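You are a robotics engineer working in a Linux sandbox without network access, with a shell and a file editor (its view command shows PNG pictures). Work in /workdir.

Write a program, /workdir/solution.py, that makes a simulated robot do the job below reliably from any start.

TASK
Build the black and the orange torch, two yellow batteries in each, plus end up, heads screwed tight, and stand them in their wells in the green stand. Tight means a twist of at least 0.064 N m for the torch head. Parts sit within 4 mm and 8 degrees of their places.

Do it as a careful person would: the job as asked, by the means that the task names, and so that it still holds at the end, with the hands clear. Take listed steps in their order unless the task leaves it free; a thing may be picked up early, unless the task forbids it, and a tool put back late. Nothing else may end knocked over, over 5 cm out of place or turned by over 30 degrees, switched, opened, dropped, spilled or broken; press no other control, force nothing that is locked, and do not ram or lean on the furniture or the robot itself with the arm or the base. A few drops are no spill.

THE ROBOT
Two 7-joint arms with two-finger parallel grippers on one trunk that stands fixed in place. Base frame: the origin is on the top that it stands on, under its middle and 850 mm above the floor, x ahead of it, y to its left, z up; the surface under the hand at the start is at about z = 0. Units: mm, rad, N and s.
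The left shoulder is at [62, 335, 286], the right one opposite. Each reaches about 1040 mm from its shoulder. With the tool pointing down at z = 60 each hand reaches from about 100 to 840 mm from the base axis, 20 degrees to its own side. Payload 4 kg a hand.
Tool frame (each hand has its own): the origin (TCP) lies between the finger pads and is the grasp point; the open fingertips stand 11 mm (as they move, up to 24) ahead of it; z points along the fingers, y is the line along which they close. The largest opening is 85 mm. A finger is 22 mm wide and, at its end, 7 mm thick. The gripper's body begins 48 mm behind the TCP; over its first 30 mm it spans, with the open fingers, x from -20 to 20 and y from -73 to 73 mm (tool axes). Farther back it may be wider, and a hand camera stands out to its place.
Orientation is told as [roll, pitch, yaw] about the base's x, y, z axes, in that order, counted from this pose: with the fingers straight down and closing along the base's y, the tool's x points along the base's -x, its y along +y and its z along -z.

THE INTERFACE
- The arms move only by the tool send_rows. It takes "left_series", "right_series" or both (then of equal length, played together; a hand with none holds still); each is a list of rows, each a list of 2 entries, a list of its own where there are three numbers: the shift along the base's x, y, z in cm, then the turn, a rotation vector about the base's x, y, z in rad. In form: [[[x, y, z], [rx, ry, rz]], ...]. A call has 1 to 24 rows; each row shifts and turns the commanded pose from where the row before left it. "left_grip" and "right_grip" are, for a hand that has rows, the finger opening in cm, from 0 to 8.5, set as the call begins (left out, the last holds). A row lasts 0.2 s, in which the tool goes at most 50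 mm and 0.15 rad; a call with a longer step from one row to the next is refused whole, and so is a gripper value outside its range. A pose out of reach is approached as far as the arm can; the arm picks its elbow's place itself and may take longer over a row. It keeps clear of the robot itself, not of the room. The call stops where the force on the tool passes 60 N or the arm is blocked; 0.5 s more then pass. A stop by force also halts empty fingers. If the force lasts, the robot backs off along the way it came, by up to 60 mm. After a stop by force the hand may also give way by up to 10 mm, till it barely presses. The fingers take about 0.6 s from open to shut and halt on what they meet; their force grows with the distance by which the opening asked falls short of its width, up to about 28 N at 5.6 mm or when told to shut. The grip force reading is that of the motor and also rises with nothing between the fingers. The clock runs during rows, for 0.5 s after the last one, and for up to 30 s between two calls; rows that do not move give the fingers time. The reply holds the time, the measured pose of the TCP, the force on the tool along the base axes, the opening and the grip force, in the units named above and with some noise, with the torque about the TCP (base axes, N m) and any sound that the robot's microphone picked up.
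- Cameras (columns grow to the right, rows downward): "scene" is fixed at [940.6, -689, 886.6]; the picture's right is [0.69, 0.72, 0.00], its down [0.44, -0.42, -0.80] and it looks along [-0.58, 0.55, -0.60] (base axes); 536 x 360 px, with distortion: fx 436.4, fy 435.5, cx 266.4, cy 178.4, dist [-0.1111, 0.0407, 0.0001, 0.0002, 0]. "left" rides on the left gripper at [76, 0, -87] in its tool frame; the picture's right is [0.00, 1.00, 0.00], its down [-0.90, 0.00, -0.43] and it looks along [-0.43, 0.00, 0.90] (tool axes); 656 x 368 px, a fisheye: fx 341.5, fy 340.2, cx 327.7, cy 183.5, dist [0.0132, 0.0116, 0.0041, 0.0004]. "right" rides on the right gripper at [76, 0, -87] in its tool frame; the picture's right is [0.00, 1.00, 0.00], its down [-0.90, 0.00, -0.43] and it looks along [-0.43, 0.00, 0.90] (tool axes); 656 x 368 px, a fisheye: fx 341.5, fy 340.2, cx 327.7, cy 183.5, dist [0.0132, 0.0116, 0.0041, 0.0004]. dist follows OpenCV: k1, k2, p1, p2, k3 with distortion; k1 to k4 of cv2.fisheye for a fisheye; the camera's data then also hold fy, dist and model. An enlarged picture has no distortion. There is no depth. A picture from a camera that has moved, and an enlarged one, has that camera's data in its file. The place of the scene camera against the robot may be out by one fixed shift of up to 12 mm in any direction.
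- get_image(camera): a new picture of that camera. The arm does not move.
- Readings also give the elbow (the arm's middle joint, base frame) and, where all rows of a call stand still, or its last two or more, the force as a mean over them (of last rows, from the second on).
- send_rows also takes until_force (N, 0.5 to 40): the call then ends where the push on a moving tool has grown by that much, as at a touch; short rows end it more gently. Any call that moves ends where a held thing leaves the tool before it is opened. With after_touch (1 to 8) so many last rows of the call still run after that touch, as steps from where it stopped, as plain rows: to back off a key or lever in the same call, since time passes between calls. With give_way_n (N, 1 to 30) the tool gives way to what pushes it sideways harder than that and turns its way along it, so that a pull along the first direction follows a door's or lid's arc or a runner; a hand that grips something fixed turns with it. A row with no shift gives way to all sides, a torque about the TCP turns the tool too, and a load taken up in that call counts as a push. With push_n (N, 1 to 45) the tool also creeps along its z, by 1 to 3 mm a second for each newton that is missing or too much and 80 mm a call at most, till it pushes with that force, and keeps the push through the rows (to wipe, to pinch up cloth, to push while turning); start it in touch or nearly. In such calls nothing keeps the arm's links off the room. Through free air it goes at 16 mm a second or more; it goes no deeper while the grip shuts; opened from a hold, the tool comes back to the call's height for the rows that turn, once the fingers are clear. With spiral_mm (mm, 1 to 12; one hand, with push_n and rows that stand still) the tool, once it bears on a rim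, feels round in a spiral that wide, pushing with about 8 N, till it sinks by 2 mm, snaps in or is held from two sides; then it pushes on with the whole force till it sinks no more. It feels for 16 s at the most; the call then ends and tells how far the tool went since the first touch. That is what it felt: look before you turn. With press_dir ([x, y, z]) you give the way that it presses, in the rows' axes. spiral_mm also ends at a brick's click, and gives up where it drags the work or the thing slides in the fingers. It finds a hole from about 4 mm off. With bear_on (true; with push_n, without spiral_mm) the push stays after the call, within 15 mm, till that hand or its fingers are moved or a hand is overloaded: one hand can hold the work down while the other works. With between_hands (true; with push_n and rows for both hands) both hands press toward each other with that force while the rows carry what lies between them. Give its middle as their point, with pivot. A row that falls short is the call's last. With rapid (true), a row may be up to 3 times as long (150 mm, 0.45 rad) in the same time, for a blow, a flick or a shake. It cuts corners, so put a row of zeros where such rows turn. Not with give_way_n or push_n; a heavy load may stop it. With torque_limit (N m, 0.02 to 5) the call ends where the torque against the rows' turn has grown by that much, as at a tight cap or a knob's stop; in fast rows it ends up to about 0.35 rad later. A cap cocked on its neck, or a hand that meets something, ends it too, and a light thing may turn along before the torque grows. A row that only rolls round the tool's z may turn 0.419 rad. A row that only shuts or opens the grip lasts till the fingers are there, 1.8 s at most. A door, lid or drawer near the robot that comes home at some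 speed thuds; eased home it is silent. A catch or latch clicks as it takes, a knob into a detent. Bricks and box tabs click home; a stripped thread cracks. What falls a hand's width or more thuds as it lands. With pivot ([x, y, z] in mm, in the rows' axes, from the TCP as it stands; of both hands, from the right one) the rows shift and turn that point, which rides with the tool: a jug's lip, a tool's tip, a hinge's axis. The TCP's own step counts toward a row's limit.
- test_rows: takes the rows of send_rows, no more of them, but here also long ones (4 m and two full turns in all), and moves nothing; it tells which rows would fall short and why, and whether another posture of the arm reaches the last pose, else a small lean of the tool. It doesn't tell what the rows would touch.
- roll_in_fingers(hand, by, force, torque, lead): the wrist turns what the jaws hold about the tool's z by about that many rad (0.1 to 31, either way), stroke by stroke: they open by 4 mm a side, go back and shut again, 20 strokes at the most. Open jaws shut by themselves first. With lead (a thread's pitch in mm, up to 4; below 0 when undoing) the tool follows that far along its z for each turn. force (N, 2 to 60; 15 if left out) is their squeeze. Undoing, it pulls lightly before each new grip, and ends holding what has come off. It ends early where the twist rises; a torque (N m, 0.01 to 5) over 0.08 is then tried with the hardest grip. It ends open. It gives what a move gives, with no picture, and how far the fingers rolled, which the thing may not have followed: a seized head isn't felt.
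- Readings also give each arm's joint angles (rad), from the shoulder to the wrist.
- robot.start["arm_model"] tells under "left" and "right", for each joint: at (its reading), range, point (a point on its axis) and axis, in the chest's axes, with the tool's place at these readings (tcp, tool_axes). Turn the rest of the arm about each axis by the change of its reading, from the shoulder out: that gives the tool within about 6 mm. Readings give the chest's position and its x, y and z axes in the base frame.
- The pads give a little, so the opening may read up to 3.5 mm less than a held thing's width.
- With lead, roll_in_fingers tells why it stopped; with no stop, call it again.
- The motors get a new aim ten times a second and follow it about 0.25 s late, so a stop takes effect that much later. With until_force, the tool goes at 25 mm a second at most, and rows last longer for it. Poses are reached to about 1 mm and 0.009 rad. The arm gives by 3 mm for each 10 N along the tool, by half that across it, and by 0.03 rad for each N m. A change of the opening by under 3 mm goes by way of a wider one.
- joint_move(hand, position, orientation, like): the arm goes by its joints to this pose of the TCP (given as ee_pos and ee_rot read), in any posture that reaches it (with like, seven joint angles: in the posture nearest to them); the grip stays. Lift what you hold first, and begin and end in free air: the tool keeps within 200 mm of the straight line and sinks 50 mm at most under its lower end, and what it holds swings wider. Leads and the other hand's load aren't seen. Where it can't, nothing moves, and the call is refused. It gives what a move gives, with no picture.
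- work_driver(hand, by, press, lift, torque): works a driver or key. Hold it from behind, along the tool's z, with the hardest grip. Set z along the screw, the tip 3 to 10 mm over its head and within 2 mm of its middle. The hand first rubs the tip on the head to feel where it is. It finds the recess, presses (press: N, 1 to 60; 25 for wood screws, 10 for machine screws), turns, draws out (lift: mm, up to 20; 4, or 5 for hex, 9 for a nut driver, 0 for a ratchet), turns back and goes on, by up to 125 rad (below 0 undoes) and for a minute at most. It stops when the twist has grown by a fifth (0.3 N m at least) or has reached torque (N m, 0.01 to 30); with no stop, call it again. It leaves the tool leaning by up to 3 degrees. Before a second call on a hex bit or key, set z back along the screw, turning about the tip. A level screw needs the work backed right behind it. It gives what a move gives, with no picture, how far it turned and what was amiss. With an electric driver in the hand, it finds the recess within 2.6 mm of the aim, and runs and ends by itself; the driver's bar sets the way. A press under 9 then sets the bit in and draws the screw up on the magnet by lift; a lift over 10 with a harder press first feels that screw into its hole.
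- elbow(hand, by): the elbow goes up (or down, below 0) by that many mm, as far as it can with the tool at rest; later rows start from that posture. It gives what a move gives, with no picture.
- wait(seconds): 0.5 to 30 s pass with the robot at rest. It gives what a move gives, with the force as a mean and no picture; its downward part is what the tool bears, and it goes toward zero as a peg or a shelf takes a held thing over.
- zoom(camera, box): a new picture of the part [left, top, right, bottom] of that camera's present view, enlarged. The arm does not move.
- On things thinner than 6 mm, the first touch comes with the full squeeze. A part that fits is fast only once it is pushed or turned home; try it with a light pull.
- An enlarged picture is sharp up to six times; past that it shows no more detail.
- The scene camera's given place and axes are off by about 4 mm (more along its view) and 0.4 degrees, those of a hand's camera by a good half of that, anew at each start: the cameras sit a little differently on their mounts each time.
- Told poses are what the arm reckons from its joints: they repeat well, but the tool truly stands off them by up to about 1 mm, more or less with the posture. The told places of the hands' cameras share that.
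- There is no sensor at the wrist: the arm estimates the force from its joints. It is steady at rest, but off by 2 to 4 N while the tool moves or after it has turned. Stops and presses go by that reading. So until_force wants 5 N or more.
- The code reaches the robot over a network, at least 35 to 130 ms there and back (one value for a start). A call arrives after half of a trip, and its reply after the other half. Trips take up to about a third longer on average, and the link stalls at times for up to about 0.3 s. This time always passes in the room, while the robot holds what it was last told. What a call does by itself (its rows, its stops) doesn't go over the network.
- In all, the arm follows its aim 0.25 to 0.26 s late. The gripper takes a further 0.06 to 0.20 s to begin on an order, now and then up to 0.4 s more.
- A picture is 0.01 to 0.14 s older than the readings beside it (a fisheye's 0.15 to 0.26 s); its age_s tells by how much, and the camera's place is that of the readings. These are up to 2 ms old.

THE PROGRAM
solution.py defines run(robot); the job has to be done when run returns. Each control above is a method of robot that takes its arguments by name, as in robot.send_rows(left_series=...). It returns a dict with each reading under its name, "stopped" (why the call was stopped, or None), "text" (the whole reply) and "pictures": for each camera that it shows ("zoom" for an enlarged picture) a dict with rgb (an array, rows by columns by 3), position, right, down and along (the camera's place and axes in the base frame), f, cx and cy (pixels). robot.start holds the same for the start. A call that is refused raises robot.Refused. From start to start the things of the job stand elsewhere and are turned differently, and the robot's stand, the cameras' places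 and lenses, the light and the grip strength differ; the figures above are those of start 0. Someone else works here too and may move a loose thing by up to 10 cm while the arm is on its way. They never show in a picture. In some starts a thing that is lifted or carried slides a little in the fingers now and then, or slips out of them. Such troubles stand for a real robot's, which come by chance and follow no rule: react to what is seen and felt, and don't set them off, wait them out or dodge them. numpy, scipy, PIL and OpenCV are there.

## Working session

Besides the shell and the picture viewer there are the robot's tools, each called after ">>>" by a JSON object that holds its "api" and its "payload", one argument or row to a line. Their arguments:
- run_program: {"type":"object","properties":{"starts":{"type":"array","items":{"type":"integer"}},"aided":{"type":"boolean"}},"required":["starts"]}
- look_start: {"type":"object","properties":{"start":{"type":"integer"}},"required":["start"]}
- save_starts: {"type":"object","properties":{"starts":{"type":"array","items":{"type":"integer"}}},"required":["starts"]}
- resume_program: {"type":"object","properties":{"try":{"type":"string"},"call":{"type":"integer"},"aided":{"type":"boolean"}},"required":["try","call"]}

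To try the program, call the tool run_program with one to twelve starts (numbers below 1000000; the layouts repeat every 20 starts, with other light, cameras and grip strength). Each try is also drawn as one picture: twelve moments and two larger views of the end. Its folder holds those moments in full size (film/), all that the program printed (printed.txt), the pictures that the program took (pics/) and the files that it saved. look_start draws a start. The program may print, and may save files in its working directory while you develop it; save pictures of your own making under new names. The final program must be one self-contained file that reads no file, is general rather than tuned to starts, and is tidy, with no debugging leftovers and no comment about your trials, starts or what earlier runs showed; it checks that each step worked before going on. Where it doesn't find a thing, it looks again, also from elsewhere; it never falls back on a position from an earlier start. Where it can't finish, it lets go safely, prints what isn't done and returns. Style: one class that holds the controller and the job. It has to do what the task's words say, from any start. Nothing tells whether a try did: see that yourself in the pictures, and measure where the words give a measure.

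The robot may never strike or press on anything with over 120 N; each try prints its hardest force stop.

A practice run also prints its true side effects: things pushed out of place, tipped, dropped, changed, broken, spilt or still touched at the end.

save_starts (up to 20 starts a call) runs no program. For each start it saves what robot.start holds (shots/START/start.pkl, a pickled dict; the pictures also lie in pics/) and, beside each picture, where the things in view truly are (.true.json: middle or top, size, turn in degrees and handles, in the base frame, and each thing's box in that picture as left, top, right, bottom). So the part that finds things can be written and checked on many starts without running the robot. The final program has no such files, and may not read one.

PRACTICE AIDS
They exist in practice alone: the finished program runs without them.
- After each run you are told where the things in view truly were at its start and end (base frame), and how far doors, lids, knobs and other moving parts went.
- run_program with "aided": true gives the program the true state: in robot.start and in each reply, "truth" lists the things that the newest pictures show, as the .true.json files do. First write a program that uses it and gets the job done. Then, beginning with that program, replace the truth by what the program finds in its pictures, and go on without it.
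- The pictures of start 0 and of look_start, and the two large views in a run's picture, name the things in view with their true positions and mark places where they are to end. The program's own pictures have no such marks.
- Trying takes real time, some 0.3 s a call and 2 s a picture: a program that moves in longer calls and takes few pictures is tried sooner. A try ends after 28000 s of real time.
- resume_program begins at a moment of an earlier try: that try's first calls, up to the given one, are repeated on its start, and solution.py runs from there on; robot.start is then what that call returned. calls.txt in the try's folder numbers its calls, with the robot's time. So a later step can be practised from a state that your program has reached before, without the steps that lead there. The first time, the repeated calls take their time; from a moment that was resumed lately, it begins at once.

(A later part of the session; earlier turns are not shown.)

>>> {"api": "run_program", "payload": {
  "starts": [176,177,178,179,180,181,182,183,184,185,186,187]
}}

```text
start 176: the program ran to its end; ended at 530 s after 322 calls; force stops 0; side effects: none; picture: runs/044_start176/film.png
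truly, at the start (base frame, mm): torch barrel middle [388.0, 170.0, 162.0], turned -81.0 degrees; long life battery middle [263.0, -22.0, 25.0], turned 120.0 degrees; long life battery middle [314.0, -154.0, 25.0], turned 152.0 degrees; torch barrel middle [162.0, 92.0, 61.0], turned 134.0 degrees; long life battery middle [129.0, -193.0, 25.0], turned 150.0 degrees; long life battery middle [168.0, -23.0, 25.0], turned 95.0 degrees; torch head middle [373.0, 77.0, 51.0], turned -90.0 degrees; torch head middle [245.0, -145.0, 15.0], turned -81.0 degrees; black torch switch middle [370.0, 165.0, 181.0], slid to -0.0 (shut 0.0, open 7.0); optical fibre middle [422.0, 174.0, 97.0]; optical fibre middle [359.0, 209.0, 106.0]; sprung fixture plate middle [374.0, 145.0, 57.0], slid to -0.0 (shut 0.0, open 4.0); optical fibre middle [399.0, -52.0, 60.0]; limit switch roller lever middle [343.0, 15.0, 26.0], turned to -0.0 degrees (shut 0.0, open 9.0); orange torch switch middle [176.0, 105.0, 79.0], slid to 0.0 (shut 0.0, open 7.0); banana plug middle [498.0, 59.0, 6.0], turned -62.0 degrees
truly, at the end (base frame, mm): torch barrel middle [446.0, -282.0, 67.0], turned -150.0 degrees; long life battery middle [445.0, -283.0, 47.0], turned 80.0 degrees; long life battery middle [445.0, -367.0, 47.0], turned 82.0 degrees; torch barrel middle [445.0, -366.0, 67.0], turned -150.0 degrees; long life battery middle [445.0, -367.0, 97.0], turned 127.0 degrees; long life battery middle [445.0, -283.0, 97.0], turned 71.0 degrees; torch head middle [446.0, -283.0, 133.0], turned 141.0 degrees; torch head middle [446.0, -367.0, 133.0], turned -120.0 degrees; tester contact slider middle [280.0, -577.0, 40.0], slid to 30.0 (shut 0.0, open 30.0); battery test button middle [242.0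, -570.0, 26.0], slid to -0.0 (shut 0.0, open 3.0); battery tester middle [267.0, -535.0, 24.0], turned -90.0 degrees; acrylic post middle [145.0, 514.0, 39.0], turned -90.0 degrees; blackened torch bulb middle [415.0, -550.0, 19.0], turned -90.0 degrees; torch head middle [550.0, -538.0, 135.0], turned -87.0 degrees; acrylic post middle [145.0, 466.0, 39.0], turned -90.0 degrees; torch bulb middle [415.0, -510.0, 19.0], turned -90.0 degrees
truly, parts that move: black torch switch slides from 0 (shut) to 7 (open) mm: -0 at the start, -0 to -0 on the way, -0 at the end; sprung fixture plate slides from 0 (shut) to 4 (open) mm: -0 at the start, -0 to 0.1 on the way, -0 at the end; limit switch roller lever turns from 0 (shut) to 9 (open) degrees: -0 at the start, -0 to -0 on the way, -0 at the end; orange torch switch slides from 0 (shut) to 7 (open) mm: 0 at the start, 0 to 0 on the way, 0 at the end; blue torch switch slides from 0 (shut) to 7 (open) mm: 0 at the start, 0 to 0 on the way, 0 at the end; red torch switch slides from 0 (shut) to 7 (open) mm: 0 at the start, 0 to 0 on the way, 0 at the end; tester contact slider slides from 0 (shut) to 30 (open) mm: 30 at the start, 30 to 30 on the way, 30 at the end; battery test button slides from 0 (shut) to 3 (open) mm: -0 at the start, -0 to -0 on the way, -0 at the end
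Both torches are built and stand in their wells.

start 177: the program ran to its end; ended at 521 s after 310 calls; force stops 0; side effects: none; picture: runs/044_start177/film.png
truly, at the start (base frame, mm): torch barrel middle [388.0, 170.0, 162.0], turned -81.0 degrees; long life battery middle [168.0, 87.0, 25.0], turned 39.0 degrees; long life battery middle [249.0, -134.0, 25.0], turned -178.0 degrees; torch barrel middle [214.0, -53.0, 61.0], turned 52.0 degrees; long life battery middle [295.0, -174.0, 25.0], turned -2.0 degrees; long life battery middle [348.0, -142.0, 25.0], turned -109.0 degrees; torch head middle [373.0, 77.0, 51.0], turned -90.0 degrees; torch head middle [253.0, -247.0, 15.0], turned -59.0 degrees; black torch switch middle [370.0, 165.0, 181.0], slid to -0.0 (shut 0.0, open 7.0); optical fibre middle [422.0, 174.0, 97.0]; optical fibre middle [359.0, 209.0, 106.0]; sprung fixture plate middle [374.0, 145.0, 57.0], slid to -0.0 (shut 0.0, open 4.0); torch head middle [550.0, -408.0, 135.0], turned -82.0 degrees; optical fibre middle [399.0, -52.0, 60.0]; alkaline battery middle [347.0, -346.0, 29.0], turned -40.0 degrees; limit switch roller lever middle [343.0, 15.0, 26.0], turned to -0.0 degrees (shut 0.0, open 9.0)
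truly, at the end (base frame, mm): torch barrel middle [445.0, -283.0, 67.0], turned -135.0 degrees; long life battery middle [445.0, -284.0, 47.0], turned -5.0 degrees; long life battery middle [444.0, -368.0, 47.0], turned 116.0 degrees; torch barrel middle [444.0, -366.0, 67.0], turned -151.0 degrees; long life battery middle [444.0, -367.0, 97.0], turned -43.0 degrees; long life battery middle [445.0, -284.0, 97.0], turned -132.0 degrees; torch head middle [446.0, -283.0, 133.0], turned 126.0 degrees; torch head middle [444.0, -367.0, 133.0], turned -83.0 degrees; tester contact slider middle [280.0, -577.0, 40.0], slid to 30.0 (shut 0.0, open 30.0); battery test button middle [242.0, -570.0, 26.0], slid to -0.0 (shut 0.0, open 3.0); battery tester middle [267.0, -535.0, 24.0], turned -90.0 degrees; acrylic post middle [145.0, 514.0, 39.0], turned -90.0 degrees; blackened torch bulb middle [415.0, -550.0, 19.0], turned -90.0 degrees; acrylic post middle [145.0, 466.0, 39.0], turned -90.0 degrees; torch head middle [550.0, -538.0, 135.0], turned -87.0 degrees; torch bulb middle [415.0, -510.0, 19.0], turned -90.0 degrees
truly, parts that move: black torch switch slides from 0 (shut) to 7 (open) mm: -0 at the start, -0 to -0 on the way, -0 at the end; sprung fixture plate slides from 0 (shut) to 4 (open) mm: -0 at the start, -0 to -0 on the way, -0 at the end; limit switch roller lever turns from 0 (shut) to 9 (open) degrees: -0 at the start, -0 to -0 on the way, -0 at the end; orange torch switch slides from 0 (shut) to 7 (open) mm: 0 at the start, 0 to 0.1 on the way, -0 at the end; blue torch switch slides from 0 (shut) to 7 (open) mm: 0 at the start, 0 to 0 on the way, 0 at the end; red torch switch slides from 0 (shut) to 7 (open) mm: 0 at the start, 0 to 0 on the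 way, 0 at the end; tester contact slider slides from 0 (shut) to 30 (open) mm: 30 at the start, 30 to 30 on the way, 30 at the end; battery test button slides from 0 (shut) to 3 (open) mm: -0 at the start, -0 to -0 on the way, -0 at the end
Both torches are built and stand in their wells.

start 178: the program ran to its end; ended at 580 s after 343 calls; force stops 0; side effects: none; picture: runs/044_start178/film.png
truly, at the start (base frame, mm): torch barrel middle [388.0, 220.0, 162.0], turned -81.0 degrees; long life battery middle [99.0, -77.0, 25.0], turned -65.0 degrees; long life battery middle [500.0, 157.0, 25.0], turned 177.0 degrees; torch barrel middle [228.0, 23.0, 61.0], turned 74.0 degrees; long life battery middle [370.0, -139.0, 25.0], turned -167.0 degrees; long life battery middle [93.0, 25.0, 25.0], turned 1.0 degrees; torch head middle [373.0, 127.0, 51.0], turned -90.0 degrees; torch head middle [304.0, -125.0, 15.0], turned -69.0 degrees; inspection lamp switch middle [525.0, -148.0, 441.0], turned to -18.0 degrees (shut -18.0, open 18.0); black torch switch middle [370.0, 215.0, 181.0], slid to -0.0 (shut 0.0, open 7.0); optical fibre middle [359.0, 259.0, 106.0]; optical fibre middle [422.0, 224.0, 97.0]; sprung fixture plate middle [374.0, 195.0, 57.0], slid to -0.0 (shut 0.0, open 4.0); limit switch roller lever middle [343.0, 65.0, 26.0], turned to -0.0 degrees (shut 0.0, open 9.0); banana plug middle [498.0, 109.0, 6.0], turned -62.0 degrees; torch head middle [550.0, -358.0, 135.0], turned -82.0 degrees
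truly, at the end (base frame, mm): torch barrel middle [445.0, -234.0, 67.0], turned -82.0 degrees; long life battery middle [444.0, -318.0, 97.0], turned -101.0 degrees; long life battery middle [446.0, -234.0, 47.0], turned 176.0 degrees; torch barrel middle [445.0, -317.0, 67.0], turned 180.0 degrees; long life battery middle [445.0, -234.0, 97.0], turned -130.0 degrees; long life battery middle [444.0, -319.0, 47.0], turned 178.0 degrees; torch head middle [446.0, -234.0, 133.0], turned -126.0 degrees; torch head middle [445.0, -318.0, 133.0], turned -136.0 degrees; tester contact slider middle [280.0, -527.0, 40.0], slid to 30.0 (shut 0.0, open 30.0); battery test button middle [242.0, -520.0, 26.0], slid to -0.0 (shut 0.0, open 3.0); acrylic post middle [145.0, 564.0, 39.0], turned -90.0 degrees; battery tester middle [267.0, -485.0, 24.0], turned -90.0 degrees; acrylic post middle [145.0, 516.0, 39.0], turned -90.0 degrees; blackened torch bulb middle [415.0, -500.0, 19.0], turned -90.0 degrees; post holder middle [145.0, 540.0, 10.0], turned -90.0 degrees; torch head middle [550.0, -488.0, 135.0], turned -87.0 degrees
truly, parts that move: inspection lamp switch turns from -18 (shut) to 18 (open) degrees: -18 at the start, -18 to -18 on the way, -18 at the end; black torch switch slides from 0 (shut) to 7 (open) mm: -0 at the start, -0 to -0 on the way, -0 at the end; sprung fixture plate slides from 0 (shut) to 4 (open) mm: -0 at the start, -0 to -0 on the way, -0 at the end; limit switch roller lever turns from 0 (shut) to 9 (open) degrees: -0 at the start, -0 to -0 on the way, -0 at the end; orange torch switch slides from 0 (shut) to 7 (open) mm: 0 at the start, 0 to 0 on the way, -0 at the end; blue torch switch slides from 0 (shut) to 7 (open) mm: 0 at the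 start, 0 to 0 on the way, 0 at the end; red torch switch slides from 0 (shut) to 7 (open) mm: 0 at the start, 0 to 0 on the way, 0 at the end; tester contact slider slides from 0 (shut) to 30 (open) mm: 30 at the start, 30 to 30 on the way, 30 at the end
the black torch slipped from the right hand
the yellow battery slipped from the left hand
Both torches are built and stand in their wells.

start 179: the program ran to its end; ended at 573 s after 331 calls; force stops 0; side effects: none; picture: runs/044_start179/film.png
truly, at the start (base frame, mm): torch barrel middle [338.0, 271.0, 162.0], turned -81.0 degrees; long life battery middle [46.0, -141.0, 25.0], turned 166.0 degrees; long life battery middle [209.0, -157.0, 25.0], turned -39.0 degrees; torch barrel middle [101.0, -95.0, 61.0], turned -89.0 degrees; long life battery middle [317.0, -116.0, 25.0], turned -147.0 degrees; long life battery middle [154.0, -40.0, 25.0], turned 92.0 degrees; torch head middle [323.0, 177.0, 51.0], turned -90.0 degrees; torch head middle [242.0, -56.0, 15.0], turned -57.0 degrees; black torch switch middle [320.0, 265.0, 181.0], slid to -0.0 (shut 0.0, open 7.0); optical fibre middle [372.0, 274.0, 97.0]; optical fibre middle [350.0, 48.0, 60.0]; optical fibre middle [308.0, 309.0, 106.0]; sprung fixture plate middle [324.0, 245.0, 57.0], slid to -0.0 (shut 0.0, open 4.0); banana plug middle [448.0, 159.0, 6.0], turned -62.0 degrees; limit switch roller lever middle [293.0, 116.0, 26.0], turned to -0.0 degrees (shut 0.0, open 9.0); torch head middle [500.0, -308.0, 135.0], turned -82.0 degrees
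truly, at the end (base frame, mm): torch barrel middle [395.0, -182.0, 67.0], turned -106.0 degrees; long life battery middle [395.0, -268.0, 97.0], turned 46.0 degrees; long life battery middle [395.0, -268.0, 47.0], turned -140.0 degrees; torch barrel middle [394.0, -267.0, 67.0], turned -121.0 degrees; long life battery middle [395.0, -183.0, 97.0], turned -128.0 degrees; torch head middle [395.0, -183.0, 133.0], turned -159.0 degrees; torch head middle [395.0, -267.0, 133.0], turned -143.0 degrees; tester contact slider middle [230.0, -477.0, 40.0], slid to 30.0 (shut 0.0, open 30.0); battery test button middle [192.0, -470.0, 26.0], slid to -0.0 (shut 0.0, open 3.0); torch head middle [500.0, -438.0, 135.0], turned -87.0 degrees; blackened torch bulb middle [365.0, -450.0, 19.0], turned -90.0 degrees; green torch switch middle [481.0, -439.0, 87.0], slid to 0.0 (shut 0.0, open 7.0); battery tester middle [218.0, -435.0, 24.0], turned -90.0 degrees; optical fibre middle [308.0, 309.0, 106.0]; torch bulb middle [365.0, -410.0, 19.0], turned -90.0 degrees; bulb rack middle [365.0, -430.0, 8.0], turned -90.0 degrees
truly, parts that move: black torch switch slides from 0 (shut) to 7 (open) mm: -0 at the start, -0 to -0 on the way, -0 at the end; sprung fixture plate slides from 0 (shut) to 4 (open) mm: -0 at the start, -0 to 0.2 on the way, -0 at the end; limit switch roller lever turns from 0 (shut) to 9 (open) degrees: -0 at the start, -0 to -0 on the way, -0 at the end; orange torch switch slides from 0 (shut) to 7 (open) mm: 0 at the start, 0 to 0 on the way, -0 at the end; blue torch switch slides from 0 (shut) to 7 (open) mm: 0 at the start, 0 to 0 on the way, 0 at the end; red torch switch slides from 0 (shut) to 7 (open) mm: 0 at the start, 0 to 0 on the way,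 0 at the end; tester contact slider slides from 0 (shut) to 30 (open) mm: 30 at the start, 30 to 30 on the way, 30 at the end; battery test button slides from 0 (shut) to 3 (open) mm: -0 at the start, -0 to -0 on the way, -0 at the end
the left hand missed the yellow battery
the yellow battery is not where it was
Both torches are built and stand in their wells.

start 180: the program ran to its end; ended at 705 s after 412 calls; force stops 0; side effects: none; picture: runs/044_start180/film.png
truly, at the start (base frame, mm): torch barrel middle [338.0, 270.0, 162.0], turned -81.0 degrees; long life battery middle [493.0, 229.0, 25.0], turned -31.0 degrees; long life battery middle [284.0, -174.0, 25.0], turned -2.0 degrees; torch barrel middle [287.0, -124.0, 61.0], turned -67.0 degrees; long life battery middle [71.0, -133.0, 25.0], turned 52.0 degrees; long life battery middle [157.0, 161.0, 25.0], turned 106.0 degrees; torch head middle [323.0, 177.0, 51.0], turned -90.0 degrees; torch head middle [207.0, -97.0, 15.0], turned -87.0 degrees; inspection lamp switch middle [475.0, -98.0, 441.0], turned to -18.0 degrees (shut -18.0, open 18.0); black torch switch middle [320.0, 265.0, 181.0], slid to -0.0 (shut 0.0, open 7.0); optical fibre middle [372.0, 274.0, 97.0]; optical fibre middle [309.0, 309.0, 106.0]; sprung fixture plate middle [324.0, 245.0, 57.0], slid to -0.0 (shut 0.0, open 4.0); torch head middle [500.0, -308.0, 135.0], turned -82.0 degrees; limit switch roller lever middle [293.0, 115.0, 26.0], turned to -0.0 degrees (shut 0.0, open 9.0); torch head middle [500.0, -373.0, 135.0], turned -102.0 degrees
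truly, at the end (base frame, mm): torch barrel middle [395.0, -183.0, 67.0], turned -105.0 degrees; torch barrel middle [394.0, -267.0, 67.0], turned -135.0 degrees; long life battery middle [394.0, -268.0, 97.0], turned -104.0 degrees; torch head middle [396.0, -183.0, 133.0], turned -146.0 degrees; torch head middle [395.0, -268.0, 133.0], turned -98.0 degrees; tester contact slider middle [230.0, -477.0, 40.0], slid to 30.0 (shut 0.0, open 30.0); torch head middle [500.0, -438.0, 135.0], turned -87.0 degrees; battery test button middle [192.0, -470.0, 26.0], slid to -0.0 (shut 0.0, open 3.0); blackened torch bulb middle [365.0, -450.0, 19.0], turned -90.0 degrees; acrylic post middle [95.0, 566.0, 39.0], turned -90.0 degrees; acrylic post middle [95.0, 614.0, 39.0], turned -90.0 degrees; green torch switch middle [481.0, -439.0, 87.0], slid to 0.0 (shut 0.0, open 7.0); battery tester middle [217.0, -435.0, 24.0], turned -90.0 degrees; torch bulb middle [365.0, -410.0, 19.0], turned -90.0 degrees; bulb rack middle [365.0, -430.0, 8.0], turned -90.0 degrees; torch head middle [500.0, -373.0, 135.0], turned -102.0 degrees
truly, parts that move: inspection lamp switch turns from -18 (shut) to 18 (open) degrees: -18 at the start, -18 to -18 on the way, -18 at the end; black torch switch slides from 0 (shut) to 7 (open) mm: -0 at the start, -0 to -0 on the way, -0 at the end; sprung fixture plate slides from 0 (shut) to 4 (open) mm: -0 at the start, -0 to 0.1 on the way, -0 at the end; limit switch roller lever turns from 0 (shut) to 9 (open) degrees: -0 at the start, -0 to -0 on the way, -0 at the end; orange torch switch slides from 0 (shut) to 7 (open) mm: 0 at the start, 0 to 7 on the way, 7 at the end; blue torch switch slides from 0 (shut) to 7 (open) mm: 0 at the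 start, 0 to 0 on the way, 0 at the end; red torch switch slides from 0 (shut) to 7 (open) mm: 0 at the start, 0 to 0 on the way, 0 at the end; tester contact slider slides from 0 (shut) to 30 (open) mm: 30 at the start, 30 to 30 on the way, 30 at the end
the yellow battery slipped from the left hand
the left hand missed the yellow battery
the yellow battery is not where it was
Both torches are built and stand in their wells.

start 181: the program ran to its end; ended at 569 s after 323 calls; force stops 0; side effects: none; picture: runs/044_start181/film.png
truly, at the start (base frame, mm): torch barrel middle [388.0, 170.0, 162.0], turned -81.0 degrees; long life battery middle [272.0, -200.0, 25.0], turned 123.0 degrees; long life battery middle [205.0, -276.0, 25.0], turned 170.0 degrees; torch barrel middle [188.0, -91.0, 61.0], turned 55.0 degrees; long life battery middle [261.0, 125.0, 25.0], turned -134.0 degrees; long life battery middle [217.0, -198.0, 25.0], turned -85.0 degrees; torch head middle [373.0, 77.0, 51.0], turned -90.0 degrees; torch head middle [330.0, -262.0, 15.0], turned -65.0 degrees; black torch switch middle [370.0, 165.0, 181.0], slid to -0.0 (shut 0.0, open 7.0); optical fibre middle [422.0, 174.0, 97.0]; optical fibre middle [359.0, 209.0, 106.0]; torch head middle [550.0, -408.0, 135.0], turned -82.0 degrees; sprung fixture plate middle [374.0, 145.0, 57.0], slid to -0.0 (shut 0.0, open 4.0); torch head middle [550.0, -473.0, 135.0], turned -102.0 degrees; blue torch switch middle [531.0, -410.0, 87.0], slid to 0.0 (shut 0.0, open 7.0); torch middle [549.0, -408.0, 69.0], turned -82.0 degrees
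truly, at the end (base frame, mm): torch barrel middle [444.0, -284.0, 67.0], turned -135.0 degrees; long life battery middle [444.0, -285.0, 97.0], turned 84.0 degrees; long life battery middle [444.0, -367.0, 97.0], turned 143.0 degrees; torch barrel middle [445.0, -366.0, 67.0], turned -150.0 degrees; long life battery middle [444.0, -285.0, 47.0], turned -130.0 degrees; long life battery middle [445.0, -367.0, 47.0], turned -57.0 degrees; torch head middle [445.0, -284.0, 133.0], turned -43.0 degrees; torch head middle [445.0, -366.0, 133.0], turned -103.0 degrees; tester contact slider middle [280.0, -577.0, 40.0], slid to 30.0 (shut 0.0, open 30.0); battery test button middle [242.0, -570.0, 26.0], slid to -0.0 (shut 0.0, open 3.0); battery tester middle [267.0, -535.0, 24.0], turned -90.0 degrees; acrylic post middle [145.0, 514.0, 39.0], turned -90.0 degrees; blackened torch bulb middle [415.0, -550.0, 19.0], turned -90.0 degrees; acrylic post middle [145.0, 466.0, 39.0], turned -90.0 degrees; torch head middle [550.0, -538.0, 135.0], turned -87.0 degrees; torch bulb middle [415.0, -510.0, 19.0], turned -90.0 degrees
truly, parts that move: black torch switch slides from 0 (shut) to 7 (open) mm: -0 at the start, -0 to -0 on the way, -0 at the end; sprung fixture plate slides from 0 (shut) to 4 (open) mm: -0 at the start, -0 to 0.3 on the way, -0 at the end; blue torch switch slides from 0 (shut) to 7 (open) mm: 0 at the start, 0 to 0 on the way, 0 at the end; limit switch roller lever turns from 0 (shut) to 9 (open) degrees: -0 at the start, -0 to 0.2 on the way, -0 at the end; red torch switch slides from 0 (shut) to 7 (open) mm: 0 at the start, 0 to 0 on the way, 0 at the end; tester contact slider slides from 0 (shut) to 30 (open) mm: 30 at the start, 30 to 30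 on the way, 30 at the end; battery test button slides from 0 (shut) to 3 (open) mm: -0 at the start, -0 to -0 on the way, -0 at the end; orange torch switch slides from 0 (shut) to 7 (open) mm: 0 at the start, 0 to 0 on the way, -0 at the end
Both torches are built and stand in their wells.

start 182: the program ran to its end; ended at 579 s after 341 calls; force stops 0; side effects: none; picture: runs/044_start182/film.png
truly, at the start (base frame, mm): torch barrel middle [388.0, 121.0, 162.0], turned -81.0 degrees; long life battery middle [209.0, -205.0, 25.0], turned 78.0 degrees; long life battery middle [401.0, -266.0, 25.0], turned -93.0 degrees; torch barrel middle [228.0, -124.0, 61.0], turned 7.0 degrees; long life battery middle [29.0, -126.0, 25.0], turned 64.0 degrees; long life battery middle [285.0, 50.0, 25.0], turned 89.0 degrees; torch head middle [373.0, 27.0, 51.0], turned -90.0 degrees; torch head middle [273.0, -277.0, 15.0], turned -61.0 degrees; black torch switch middle [370.0, 115.0, 181.0], slid to -0.0 (shut 0.0, open 7.0); torch head middle [550.0, -458.0, 135.0], turned -82.0 degrees; torch head middle [550.0, -522.0, 135.0], turned -102.0 degrees; torch head middle [550.0, -588.0, 135.0], turned -87.0 degrees; red torch switch middle [531.0, -518.0, 87.0], slid to 0.0 (shut 0.0, open 7.0); green torch switch middle [531.0, -589.0, 87.0], slid to 0.0 (shut 0.0, open 7.0); torch middle [549.0, -458.0, 69.0], turned -82.0 degrees; optical fibre middle [422.0, 124.0, 97.0]
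truly, at the end (base frame, mm): torch barrel middle [446.0, -332.0, 67.0], turned -146.0 degrees; long life battery middle [445.0, -333.0, 97.0], turned 57.0 degrees; long life battery middle [445.0, -418.0, 47.0], turned -145.0 degrees; torch barrel middle [445.0, -416.0, 67.0], turned -150.0 degrees; long life battery middle [445.0, -418.0, 97.0], turned 33.0 degrees; long life battery middle [445.0, -333.0, 47.0], turned 40.0 degrees; torch head middle [446.0, -332.0, 133.0], turned 55.0 degrees; torch head middle [445.0, -417.0, 133.0], turned -101.0 degrees; tester contact slider middle [280.0, -627.0, 40.0], slid to 30.0 (shut 0.0, open 30.0); battery test button middle [242.0, -620.0, 26.0], slid to -0.0 (shut 0.0, open 3.0); battery tester middle [268.0, -585.0, 24.0], turned -90.0 degrees; rechargeable battery middle [295.0, -451.0, 29.0], turned -65.0 degrees; alkaline battery middle [243.0, -449.0, 29.0], turned -115.0 degrees; zinc carbon battery middle [347.0, -453.0, 29.0], turned -15.0 degrees; blackened torch bulb middle [415.0, -600.0, 19.0], turned -90.0 degrees; torch bulb middle [415.0, -560.0, 19.0], turned -90.0 degrees
truly, parts that move: black torch switch slides from 0 (shut) to 7 (open) mm: -0 at the start, -0 to -0 on the way, 0 at the end; red torch switch slides from 0 (shut) to 7 (open) mm: 0 at the start, 0 to 0 on the way, 0 at the end; green torch switch slides from 0 (shut) to 7 (open) mm: 0 at the start, 0 to 0 on the way, 0 at the end; orange torch switch slides from 0 (shut) to 7 (open) mm: 0 at the start, 0 to 0 on the way, -0 at the end; blue torch switch slides from 0 (shut) to 7 (open) mm: 0 at the start, 0 to 0 on the way, 0 at the end; tester contact slider slides from 0 (shut) to 30 (open) mm: 30 at the start, 30 to 30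 on the way, 30 at the end; battery test button slides from 0 (shut) to 3 (open) mm: -0 at the start, -0 to -0 on the way, -0 at the end; sprung fixture plate slides from 0 (shut) to 4 (open) mm: -0 at the start, -0 to 0.2 on the way, -0 at the end
the black torch slipped from the right hand
Both torches are built and stand in their wells.

start 183: the program ran to its end; ended at 557 s after 316 calls; force stops 0; side effects: none; picture: runs/044_start183/film.png
truly, at the start (base frame, mm): torch barrel middle [338.0, 271.0, 162.0], turned -81.0 degrees; long life battery middle [119.0, -51.0, 25.0], turned 20.0 degrees; long life battery middle [215.0, 48.0, 25.0], turned 21.0 degrees; torch barrel middle [299.0, -130.0, 61.0], turned -44.0 degrees; long life battery middle [213.0, 200.0, 25.0], turned 135.0 degrees; long life battery middle [28.0, -136.0, 25.0], turned 139.0 degrees; torch head middle [323.0, 177.0, 51.0], turned -90.0 degrees; torch head middle [259.0, -57.0, 15.0], turned -81.0 degrees; inspection lamp switch middle [475.0, -98.0, 441.0], turned to -18.0 degrees (shut -18.0, open 18.0); black torch switch middle [320.0, 265.0, 181.0], slid to -0.0 (shut 0.0, open 7.0); optical fibre middle [372.0, 274.0, 97.0]; optical fibre middle [308.0, 309.0, 106.0]; sprung fixture plate middle [324.0, 245.0, 57.0], slid to -0.0 (shut 0.0, open 4.0); optical fibre middle [350.0, 48.0, 60.0]; banana plug middle [448.0, 159.0, 6.0], turned -62.0 degrees; limit switch roller lever middle [293.0, 116.0, 26.0], turned to -0.0 degrees (shut 0.0, open 9.0)
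truly, at the end (base frame, mm): torch barrel middle [395.0, -184.0, 67.0], turned -121.0 degrees; long life battery middle [394.0, -267.0, 47.0], turned -81.0 degrees; long life battery middle [396.0, -185.0, 97.0], turned 3.0 degrees; torch barrel middle [394.0, -266.0, 67.0], turned -120.0 degrees; long life battery middle [396.0, -185.0, 47.0], turned 111.0 degrees; long life battery middle [394.0, -267.0, 97.0], turned 11.0 degrees; torch head middle [395.0, -184.0, 133.0], turned -87.0 degrees; torch head middle [395.0, -266.0, 133.0], turned -164.0 degrees; tester contact slider middle [230.0, -477.0, 40.0], slid to 30.0 (shut 0.0, open 30.0); battery test button middle [192.0, -470.0, 26.0], slid to -0.0 (shut 0.0, open 3.0); torch head middle [500.0, -438.0, 135.0], turned -87.0 degrees; blackened torch bulb middle [365.0, -450.0, 19.0], turned -90.0 degrees; acrylic post middle [95.0, 566.0, 39.0], turned -90.0 degrees; acrylic post middle [95.0, 614.0, 39.0], turned -90.0 degrees; green torch switch middle [481.0, -439.0, 87.0], slid to 0.0 (shut 0.0, open 7.0); battery tester middle [218.0, -435.0, 24.0], turned -90.0 degrees
truly, parts that move: inspection lamp switch turns from -18 (shut) to 18 (open) degrees: -18 at the start, -18 to -18 on the way, -18 at the end; black torch switch slides from 0 (shut) to 7 (open) mm: -0 at the start, -0 to -0 on the way, -0 at the end; sprung fixture plate slides from 0 (shut) to 4 (open) mm: -0 at the start, -0 to 0.1 on the way, -0 at the end; limit switch roller lever turns from 0 (shut) to 9 (open) degrees: -0 at the start, -0 to -0 on the way, -0 at the end; orange torch switch slides from 0 (shut) to 7 (open) mm: 0 at the start, 0 to 0 on the way, 0 at the end; blue torch switch slides from 0 (shut) to 7 (open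) mm: 0 at the start, 0 to 0 on the way, 0 at the end; red torch switch slides from 0 (shut) to 7 (open) mm: 0 at the start, 0 to 0 on the way, 0 at the end; tester contact slider slides from 0 (shut) to 30 (open) mm: 30 at the start, 30 to 30 on the way, 30 at the end
Both torches are built and stand in their wells.

start 184: the program ran to its end; ended at 586 s after 343 calls; force stops 0; side effects: none; picture: runs/044_start184/film.png
truly, at the start (base frame, mm): torch barrel middle [388.0, 220.0, 162.0], turned -81.0 degrees; long life battery middle [276.0, 70.0, 25.0], turned -44.0 degrees; long life battery middle [247.0, -125.0, 25.0], turned 55.0 degrees; torch barrel middle [165.0, -126.0, 61.0], turned 114.0 degrees; long life battery middle [284.0, -70.0, 25.0], turned 7.0 degrees; long life battery middle [430.0, -152.0, 25.0], turned -62.0 degrees; torch head middle [373.0, 127.0, 51.0], turned -90.0 degrees; torch head middle [260.0, -195.0, 15.0], turned -99.0 degrees; black torch switch middle [370.0, 215.0, 181.0], slid to -0.0 (shut 0.0, open 7.0); torch head middle [550.0, -358.0, 135.0], turned -82.0 degrees; optical fibre middle [422.0, 224.0, 97.0]; optical fibre middle [359.0, 259.0, 106.0]; sprung fixture plate middle [374.0, 195.0, 57.0], slid to -0.0 (shut 0.0, open 4.0); blue torch switch middle [531.0, -360.0, 87.0], slid to 0.0 (shut 0.0, open 7.0); torch head middle [550.0, -423.0, 135.0], turned -102.0 degrees; limit switch roller lever middle [343.0, 65.0, 26.0], turned to -0.0 degrees (shut 0.0, open 9.0)
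truly, at the end (base frame, mm): torch barrel middle [444.0, -233.0, 67.0], turned -150.0 degrees; long life battery middle [444.0, -234.0, 47.0], turned -112.0 degrees; long life battery middle [446.0, -317.0, 97.0], turned 62.0 degrees; torch barrel middle [445.0, -316.0, 67.0], turned -120.0 degrees; long life battery middle [444.0, -234.0, 97.0], turned -38.0 degrees; long life battery middle [445.0, -317.0, 47.0], turned -61.0 degrees; torch head middle [444.0, -233.0, 133.0], turned 170.0 degrees; torch head middle [446.0, -316.0, 133.0], turned -35.0 degrees; tester contact slider middle [280.0, -527.0, 40.0], slid to 30.0 (shut 0.0, open 30.0); battery test button middle [242.0, -520.0, 26.0], slid to -0.0 (shut 0.0, open 3.0); acrylic post middle [145.0, 564.0, 39.0], turned -90.0 degrees; acrylic post middle [145.0, 516.0, 39.0], turned -90.0 degrees; battery tester middle [267.0, -485.0, 24.0], turned -90.0 degrees; blackened torch bulb middle [415.0, -500.0, 19.0], turned -90.0 degrees; post holder middle [145.0, 540.0, 10.0], turned -90.0 degrees; torch head middle [550.0, -488.0, 135.0], turned -87.0 degrees
truly, parts that move: black torch switch slides from 0 (shut) to 7 (open) mm: -0 at the start, -0 to -0 on the way, -0 at the end; sprung fixture plate slides from 0 (shut) to 4 (open) mm: -0 at the start, -0 to 0.4 on the way, -0 at the end; blue torch switch slides from 0 (shut) to 7 (open) mm: 0 at the start, 0 to 0 on the way, 0 at the end; limit switch roller lever turns from 0 (shut) to 9 (open) degrees: -0 at the start, -0 to 0.4 on the way, -0 at the end; orange torch switch slides from 0 (shut) to 7 (open) mm: 0 at the start, 0 to 0.1 on the way, -0 at the end; red torch switch slides from 0 (shut) to 7 (open) mm: 0 at the start, 0 to 0 on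 the way, 0 at the end; tester contact slider slides from 0 (shut) to 30 (open) mm: 30 at the start, 30 to 30 on the way, 30 at the end; battery test button slides from 0 (shut) to 3 (open) mm: -0 at the start, -0 to -0 on the way, -0 at the end
Both torches are built and stand in their wells.

start 185: the program ran to its end; ended at 559 s after 314 calls; force stops 0; side effects: none; picture: runs/044_start185/film.png
truly, at the start (base frame, mm): torch barrel middle [338.0, 270.0, 162.0], turned -81.0 degrees; long life battery middle [172.0, -122.0, 25.0], turned -176.0 degrees; long life battery middle [244.0, -77.0, 25.0], turned 82.0 degrees; torch barrel middle [83.0, -67.0, 61.0], turned 130.0 degrees; long life battery middle [227.0, 124.0, 25.0], turned -79.0 degrees; long life battery middle [52.0, -186.0, 25.0], turned -12.0 degrees; torch head middle [323.0, 177.0, 51.0], turned -90.0 degrees; torch head middle [192.0, -17.0, 15.0], turned -39.0 degrees; black torch switch middle [320.0, 265.0, 181.0], slid to -0.0 (shut 0.0, open 7.0); black torch tail spring middle [335.0, 276.0, 116.0], slid to -0.0 (shut 0.0, open 4.0); optical fibre middle [372.0, 274.0, 97.0]; optical fibre middle [309.0, 309.0, 106.0]; sprung fixture plate middle [324.0, 245.0, 57.0], slid to -0.0 (shut 0.0, open 4.0); optical fibre middle [350.0, 48.0, 60.0]; banana plug middle [448.0, 159.0, 6.0], turned -62.0 degrees; limit switch roller lever middle [293.0, 115.0, 26.0], turned to -0.0 degrees (shut 0.0, open 9.0)
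truly, at the end (base frame, mm): torch barrel middle [395.0, -182.0, 67.0], turned -106.0 degrees; long life battery middle [394.0, -268.0, 47.0], turned -168.0 degrees; long life battery middle [396.0, -183.0, 97.0], turned 103.0 degrees; torch barrel middle [394.0, -267.0, 67.0], turned -136.0 degrees; long life battery middle [396.0, -183.0, 47.0], turned -110.0 degrees; long life battery middle [393.0, -267.0, 97.0], turned -14.0 degrees; torch head middle [396.0, -182.0, 133.0], turned -143.0 degrees; torch head middle [394.0, -267.0, 133.0], turned -67.0 degrees; tester contact slider middle [230.0, -477.0, 40.0], slid to 30.0 (shut 0.0, open 30.0); battery test button middle [192.0, -470.0, 26.0], slid to -0.0 (shut 0.0, open 3.0); torch head middle [500.0, -438.0, 135.0], turned -87.0 degrees; blackened torch bulb middle [365.0, -450.0, 19.0], turned -90.0 degrees; acrylic post middle [95.0, 566.0, 39.0], turned -90.0 degrees; acrylic post middle [95.0, 614.0, 39.0], turned -90.0 degrees; green torch switch middle [481.0, -439.0, 87.0], slid to 0.0 (shut 0.0, open 7.0); battery tester middle [217.0, -435.0, 24.0], turned -90.0 degrees
truly, parts that move: black torch switch slides from 0 (shut) to 7 (open) mm: -0 at the start, -0 to -0 on the way, -0 at the end; black torch tail spring slides from 0 (shut) to 4 (open) mm: -0 at the start, -0 to -0 on the way, -0 at the end; sprung fixture plate slides from 0 (shut) to 4 (open) mm: -0 at the start, -0 to 0.2 on the way, -0 at the end; limit switch roller lever turns from 0 (shut) to 9 (open) degrees: -0 at the start, -0 to -0 on the way, -0 at the end; orange torch switch slides from 0 (shut) to 7 (open) mm: 0 at the start, 0 to 0.1 on the way, -0 at the end; blue torch switch slides from 0 (shut) to 7 (open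) mm: 0 at the start, 0 to 0 on the way, 0 at the end; red torch switch slides from 0 (shut) to 7 (open) mm: 0 at the start, 0 to 0 on the way, 0 at the end; tester contact slider slides from 0 (shut) to 30 (open) mm: 30 at the start, 30 to 30 on the way, 30 at the end
Both torches are built and stand in their wells.

start 186: the program ran to its end; ended at 594 s after 344 calls; force stops 0; side effects: none; picture: runs/044_start186/film.png
truly, at the start (base frame, mm): torch barrel middle [338.0, 270.0, 162.0], turned -81.0 degrees; long life battery middle [57.0, -163.0, 25.0], turned 114.0 degrees; long life battery middle [302.0, -149.0, 25.0], turned 4.0 degrees; torch barrel middle [110.0, 34.0, 61.0], turned 146.0 degrees; long life battery middle [266.0, -29.0, 25.0], turned -51.0 degrees; long life battery middle [311.0, -96.0, 25.0], turned -18.0 degrees; torch head middle [323.0, 177.0, 51.0], turned -90.0 degrees; torch head middle [238.0, -112.0, 15.0], turned -76.0 degrees; inspection lamp switch middle [475.0, -98.0, 441.0], turned to -18.0 degrees (shut -18.0, open 18.0); black torch switch middle [320.0, 265.0, 181.0], slid to -0.0 (shut 0.0, open 7.0); torch head middle [500.0, -308.0, 135.0], turned -82.0 degrees; blue torch switch middle [481.0, -310.0, 87.0], slid to 0.0 (shut 0.0, open 7.0); torch head middle [500.0, -373.0, 135.0], turned -102.0 degrees; torch middle [499.0, -308.0, 69.0], turned -82.0 degrees; optical fibre middle [372.0, 274.0, 97.0]; red torch switch middle [481.0, -369.0, 87.0], slid to 0.0 (shut 0.0, open 7.0)
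truly, at the end (base frame, mm): torch barrel middle [394.0, -183.0, 67.0], turned -166.0 degrees; long life battery middle [395.0, -268.0, 97.0], turned 140.0 degrees; long life battery middle [396.0, -268.0, 47.0], turned -12.0 degrees; torch barrel middle [395.0, -267.0, 67.0], turned -133.0 degrees; long life battery middle [394.0, -185.0, 47.0], turned -92.0 degrees; long life battery middle [394.0, -184.0, 97.0], turned -75.0 degrees; torch head middle [394.0, -184.0, 133.0], turned 155.0 degrees; torch head middle [396.0, -267.0, 133.0], turned -86.0 degrees; tester contact slider middle [230.0, -477.0, 40.0], slid to 30.0 (shut 0.0, open 30.0); torch head middle [500.0, -438.0, 135.0], turned -87.0 degrees; battery test button middle [192.0, -470.0, 26.0], slid to -0.0 (shut 0.0, open 3.0); blackened torch bulb middle [365.0, -450.0, 19.0], turned -90.0 degrees; acrylic post middle [95.0, 566.0, 39.0], turned -90.0 degrees; acrylic post middle [95.0, 614.0, 39.0], turned -90.0 degrees; green torch switch middle [481.0, -439.0, 87.0], slid to 0.0 (shut 0.0, open 7.0); battery tester middle [217.0, -435.0, 24.0], turned -90.0 degrees
truly, parts that move: inspection lamp switch turns from -18 (shut) to 18 (open) degrees: -18 at the start, -18 to -18 on the way, -18 at the end; black torch switch slides from 0 (shut) to 7 (open) mm: -0 at the start, -0 to -0 on the way, -0 at the end; blue torch switch slides from 0 (shut) to 7 (open) mm: 0 at the start, 0 to 0 on the way, 0 at the end; red torch switch slides from 0 (shut) to 7 (open) mm: 0 at the start, 0 to 0 on the way, 0 at the end; sprung fixture plate slides from 0 (shut) to 4 (open) mm: -0 at the start, -0 to 0.3 on the way, -0 at the end; orange torch switch slides from 0 (shut) to 7 (open) mm: 0 at the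 start, 0 to 0 on the way, -0 at the end; limit switch roller lever turns from 0 (shut) to 9 (open) degrees: -0 at the start, -0 to 0.2 on the way, -0 at the end; tester contact slider slides from 0 (shut) to 30 (open) mm: 30 at the start, 30 to 30 on the way, 30 at the end
the orange torch slipped from the left hand
Both torches are built and stand in their wells.

start 187: the program ran to its end; ended at 522 s after 313 calls; force stops 0; side effects: none; picture: runs/044_start187/film.png
truly, at the start (base frame, mm): torch barrel middle [388.0, 170.0, 162.0], turned -81.0 degrees; long life battery middle [311.0, -90.0, 25.0], turned 112.0 degrees; long life battery middle [320.0, -242.0, 25.0], turned -50.0 degrees; torch barrel middle [132.0, -226.0, 61.0], turned 130.0 degrees; long life battery middle [145.0, -113.0, 25.0], turned -26.0 degrees; long life battery middle [262.0, 66.0, 25.0], turned 155.0 degrees; torch head middle [373.0, 77.0, 51.0], turned -90.0 degrees; torch head middle [263.0, -176.0, 15.0], turned -89.0 degrees; inspection lamp switch middle [525.0, -198.0, 441.0], turned to -18.0 degrees (shut -18.0, open 18.0); black torch switch middle [370.0, 165.0, 181.0], slid to -0.0 (shut 0.0, open 7.0); optical fibre middle [422.0, 174.0, 97.0]; optical fibre middle [399.0, -52.0, 60.0]; torch head middle [550.0, -408.0, 135.0], turned -82.0 degrees; banana plug middle [498.0, 59.0, 6.0], turned -62.0 degrees; black test lead middle [635.0, 6.0, 8.0]; optical fibre middle [359.0, 209.0, 106.0]
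truly, at the end (base frame, mm): torch barrel middle [445.0, -282.0, 67.0], turned -136.0 degrees; long life battery middle [445.0, -284.0, 97.0], turned 83.0 degrees; long life battery middle [444.0, -369.0, 97.0], turned -69.0 degrees; torch barrel middle [444.0, -367.0, 67.0], turned -149.0 degrees; long life battery middle [444.0, -368.0, 47.0], turned -67.0 degrees; long life battery middle [445.0, -283.0, 47.0], turned 98.0 degrees; torch head middle [445.0, -283.0, 133.0], turned 154.0 degrees; torch head middle [445.0, -368.0, 133.0], turned -97.0 degrees; tester contact slider middle [280.0, -577.0, 40.0], slid to 30.0 (shut 0.0, open 30.0); battery test button middle [242.0, -570.0, 26.0], slid to -0.0 (shut 0.0, open 3.0); battery tester middle [267.0, -535.0, 24.0], turned -90.0 degrees; acrylic post middle [145.0, 514.0, 39.0], turned -90.0 degrees; blackened torch bulb middle [415.0, -550.0, 19.0], turned -90.0 degrees; acrylic post middle [145.0, 466.0, 39.0], turned -90.0 degrees; torch head middle [550.0, -538.0, 135.0], turned -87.0 degrees; torch bulb middle [415.0, -510.0, 19.0], turned -90.0 degrees
truly, parts that move: inspection lamp switch turns from -18 (shut) to 18 (open) degrees: -18 at the start, -18 to -18 on the way, -18 at the end; black torch switch slides from 0 (shut) to 7 (open) mm: -0 at the start, -0 to -0 on the way, -0 at the end; sprung fixture plate slides from 0 (shut) to 4 (open) mm: -0 at the start, -0 to 0.1 on the way, -0 at the end; limit switch roller lever turns from 0 (shut) to 9 (open) degrees: -0 at the start, -0 to -0 on the way, -0 at the end; orange torch switch slides from 0 (shut) to 7 (open) mm: 0 at the start, 0 to 0 on the way, -0 at the end; blue torch switch slides from 0 (shut) to 7 (open) mm: 0 at the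 start, 0 to 0 on the way, 0 at the end; red torch switch slides from 0 (shut) to 7 (open) mm: 0 at the start, 0 to 0 on the way, 0 at the end; tester contact slider slides from 0 (shut) to 30 (open) mm: 30 at the start, 30 to 30 on the way, 30 at the end
Both torches are built and stand in their wells.
```

```bash
cd /workdir && ls runs/044_start180 runs/044_start180/film | head -40; ls runs/044_start180/pics | wc -l; cat runs/044_start180/printed.txt; head -c 1500 runs/044_start180/calls.txt; cat lg.sh
```

```text
runs/044_start180:
calls.txt
film
film.png
pics
printed.txt
solution.py

runs/044_start180/film:
00_0s.png
01_26s.png
02_49s.png
03_89s.png
04_113s.png
05_140s.png
06_179s.png
07_261s.png
08_323s.png
09_448s.png
10_559s.png
11_705s.png
200
the yellow battery slipped from the left hand
the left hand missed the yellow battery
the yellow battery is not where it was
Both torches are built and stand in their wells.
1 1.2 s send_rows
2 2.2 s send_rows
3 2.3 s get_image
4 2.6 s zoom
5 2.8 s get_image
6 3.0 s zoom
7 3.2 s zoom
8 3.9 s zoom
9 4.1 s zoom
10 5.1 s zoom
11 5.3 s zoom
12 6.4 s zoom
13 8.1 s zoom
14 9.9 s zoom
15 11.8 s get_image
16 11.9 s zoom
17 12.1 s zoom
18 13.1 s zoom
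19 14.1 s zoom
20 16.0 s zoom
21 19.9 s joint_move
22 22.2 s send_rows
23 24.0 s joint_move
24 26.4 s send_rows
25 28.2 s joint_move
26 30.5 s send_rows
27 32.1 s joint_move
28 34.1 s send_rows
29 35.8 s joint_move
30 37.8 s send_rows
31 37.9 s get_image
32 38.1 s zoom
33 40.2 s send_rows
34 40.3 s get_image
35 42.8 s send_rows
36 45.0 s send_rows
37 46.9 s joint_move
38 49.1 s send_rows
39 49.2 s get_image
40 51.5 s send_rows
41 51.6 s get_image
42 51.8 s zoom
43 53.4 s zoom
44 57.0 s send_rows
45 58.8 s send_rows
46 58.9 s get_image
47 59.1 s zoom
48 63.6 s send_rows
49 65.5 s joint_move
50 65.7 s zoom
51 67.1 s send_rows
52 67.2 s zoom
53 69.5 s send_rows
54 71.5 s send_rows
55 71.6 s zoom
56 73.7 s send_rows
57 76.0 s joint_move
58 77.8 s send_rows
59 77.9 s zoom
60 79.4 s send_rows
61 79.5 s zoom
62 82.6 s send_rows
63 85.3 s joint_move
64 87.4 s send_rows
65 89.3 s send_rows
66 91.6 s joint_move
67 91.8 s zoom
68 93.2 s send_rows
69 93.3 s zoom
70 95.2 s send_rows
71 97.0 s send_rows
72 97.1 s zoom
73 99.0 s send_rows
74 100.8 s send_rows
75 100.9 s zoom
76 102.6 s send_rows
77 102.7 s zoom
78 104.2 s send_rows
79 106.4 s send_rows
80 106.5 s zoom
81 107.8 s send_rows
82 108.6 s send_rows
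83 109.4 s sen# lg.sh run [from] [to] : log without motion lines
f=$(ls -d runs/$1*)/log.txt
[ -f $f ] || f=$(dirname $f)/printed.txt
awk -v a=${2:-0} -v b=${3:-99999} '{ if (substr($1,1,1)=="#") n=substr($1,2)+0; if (n>=a && n<=b) print }' $f
```

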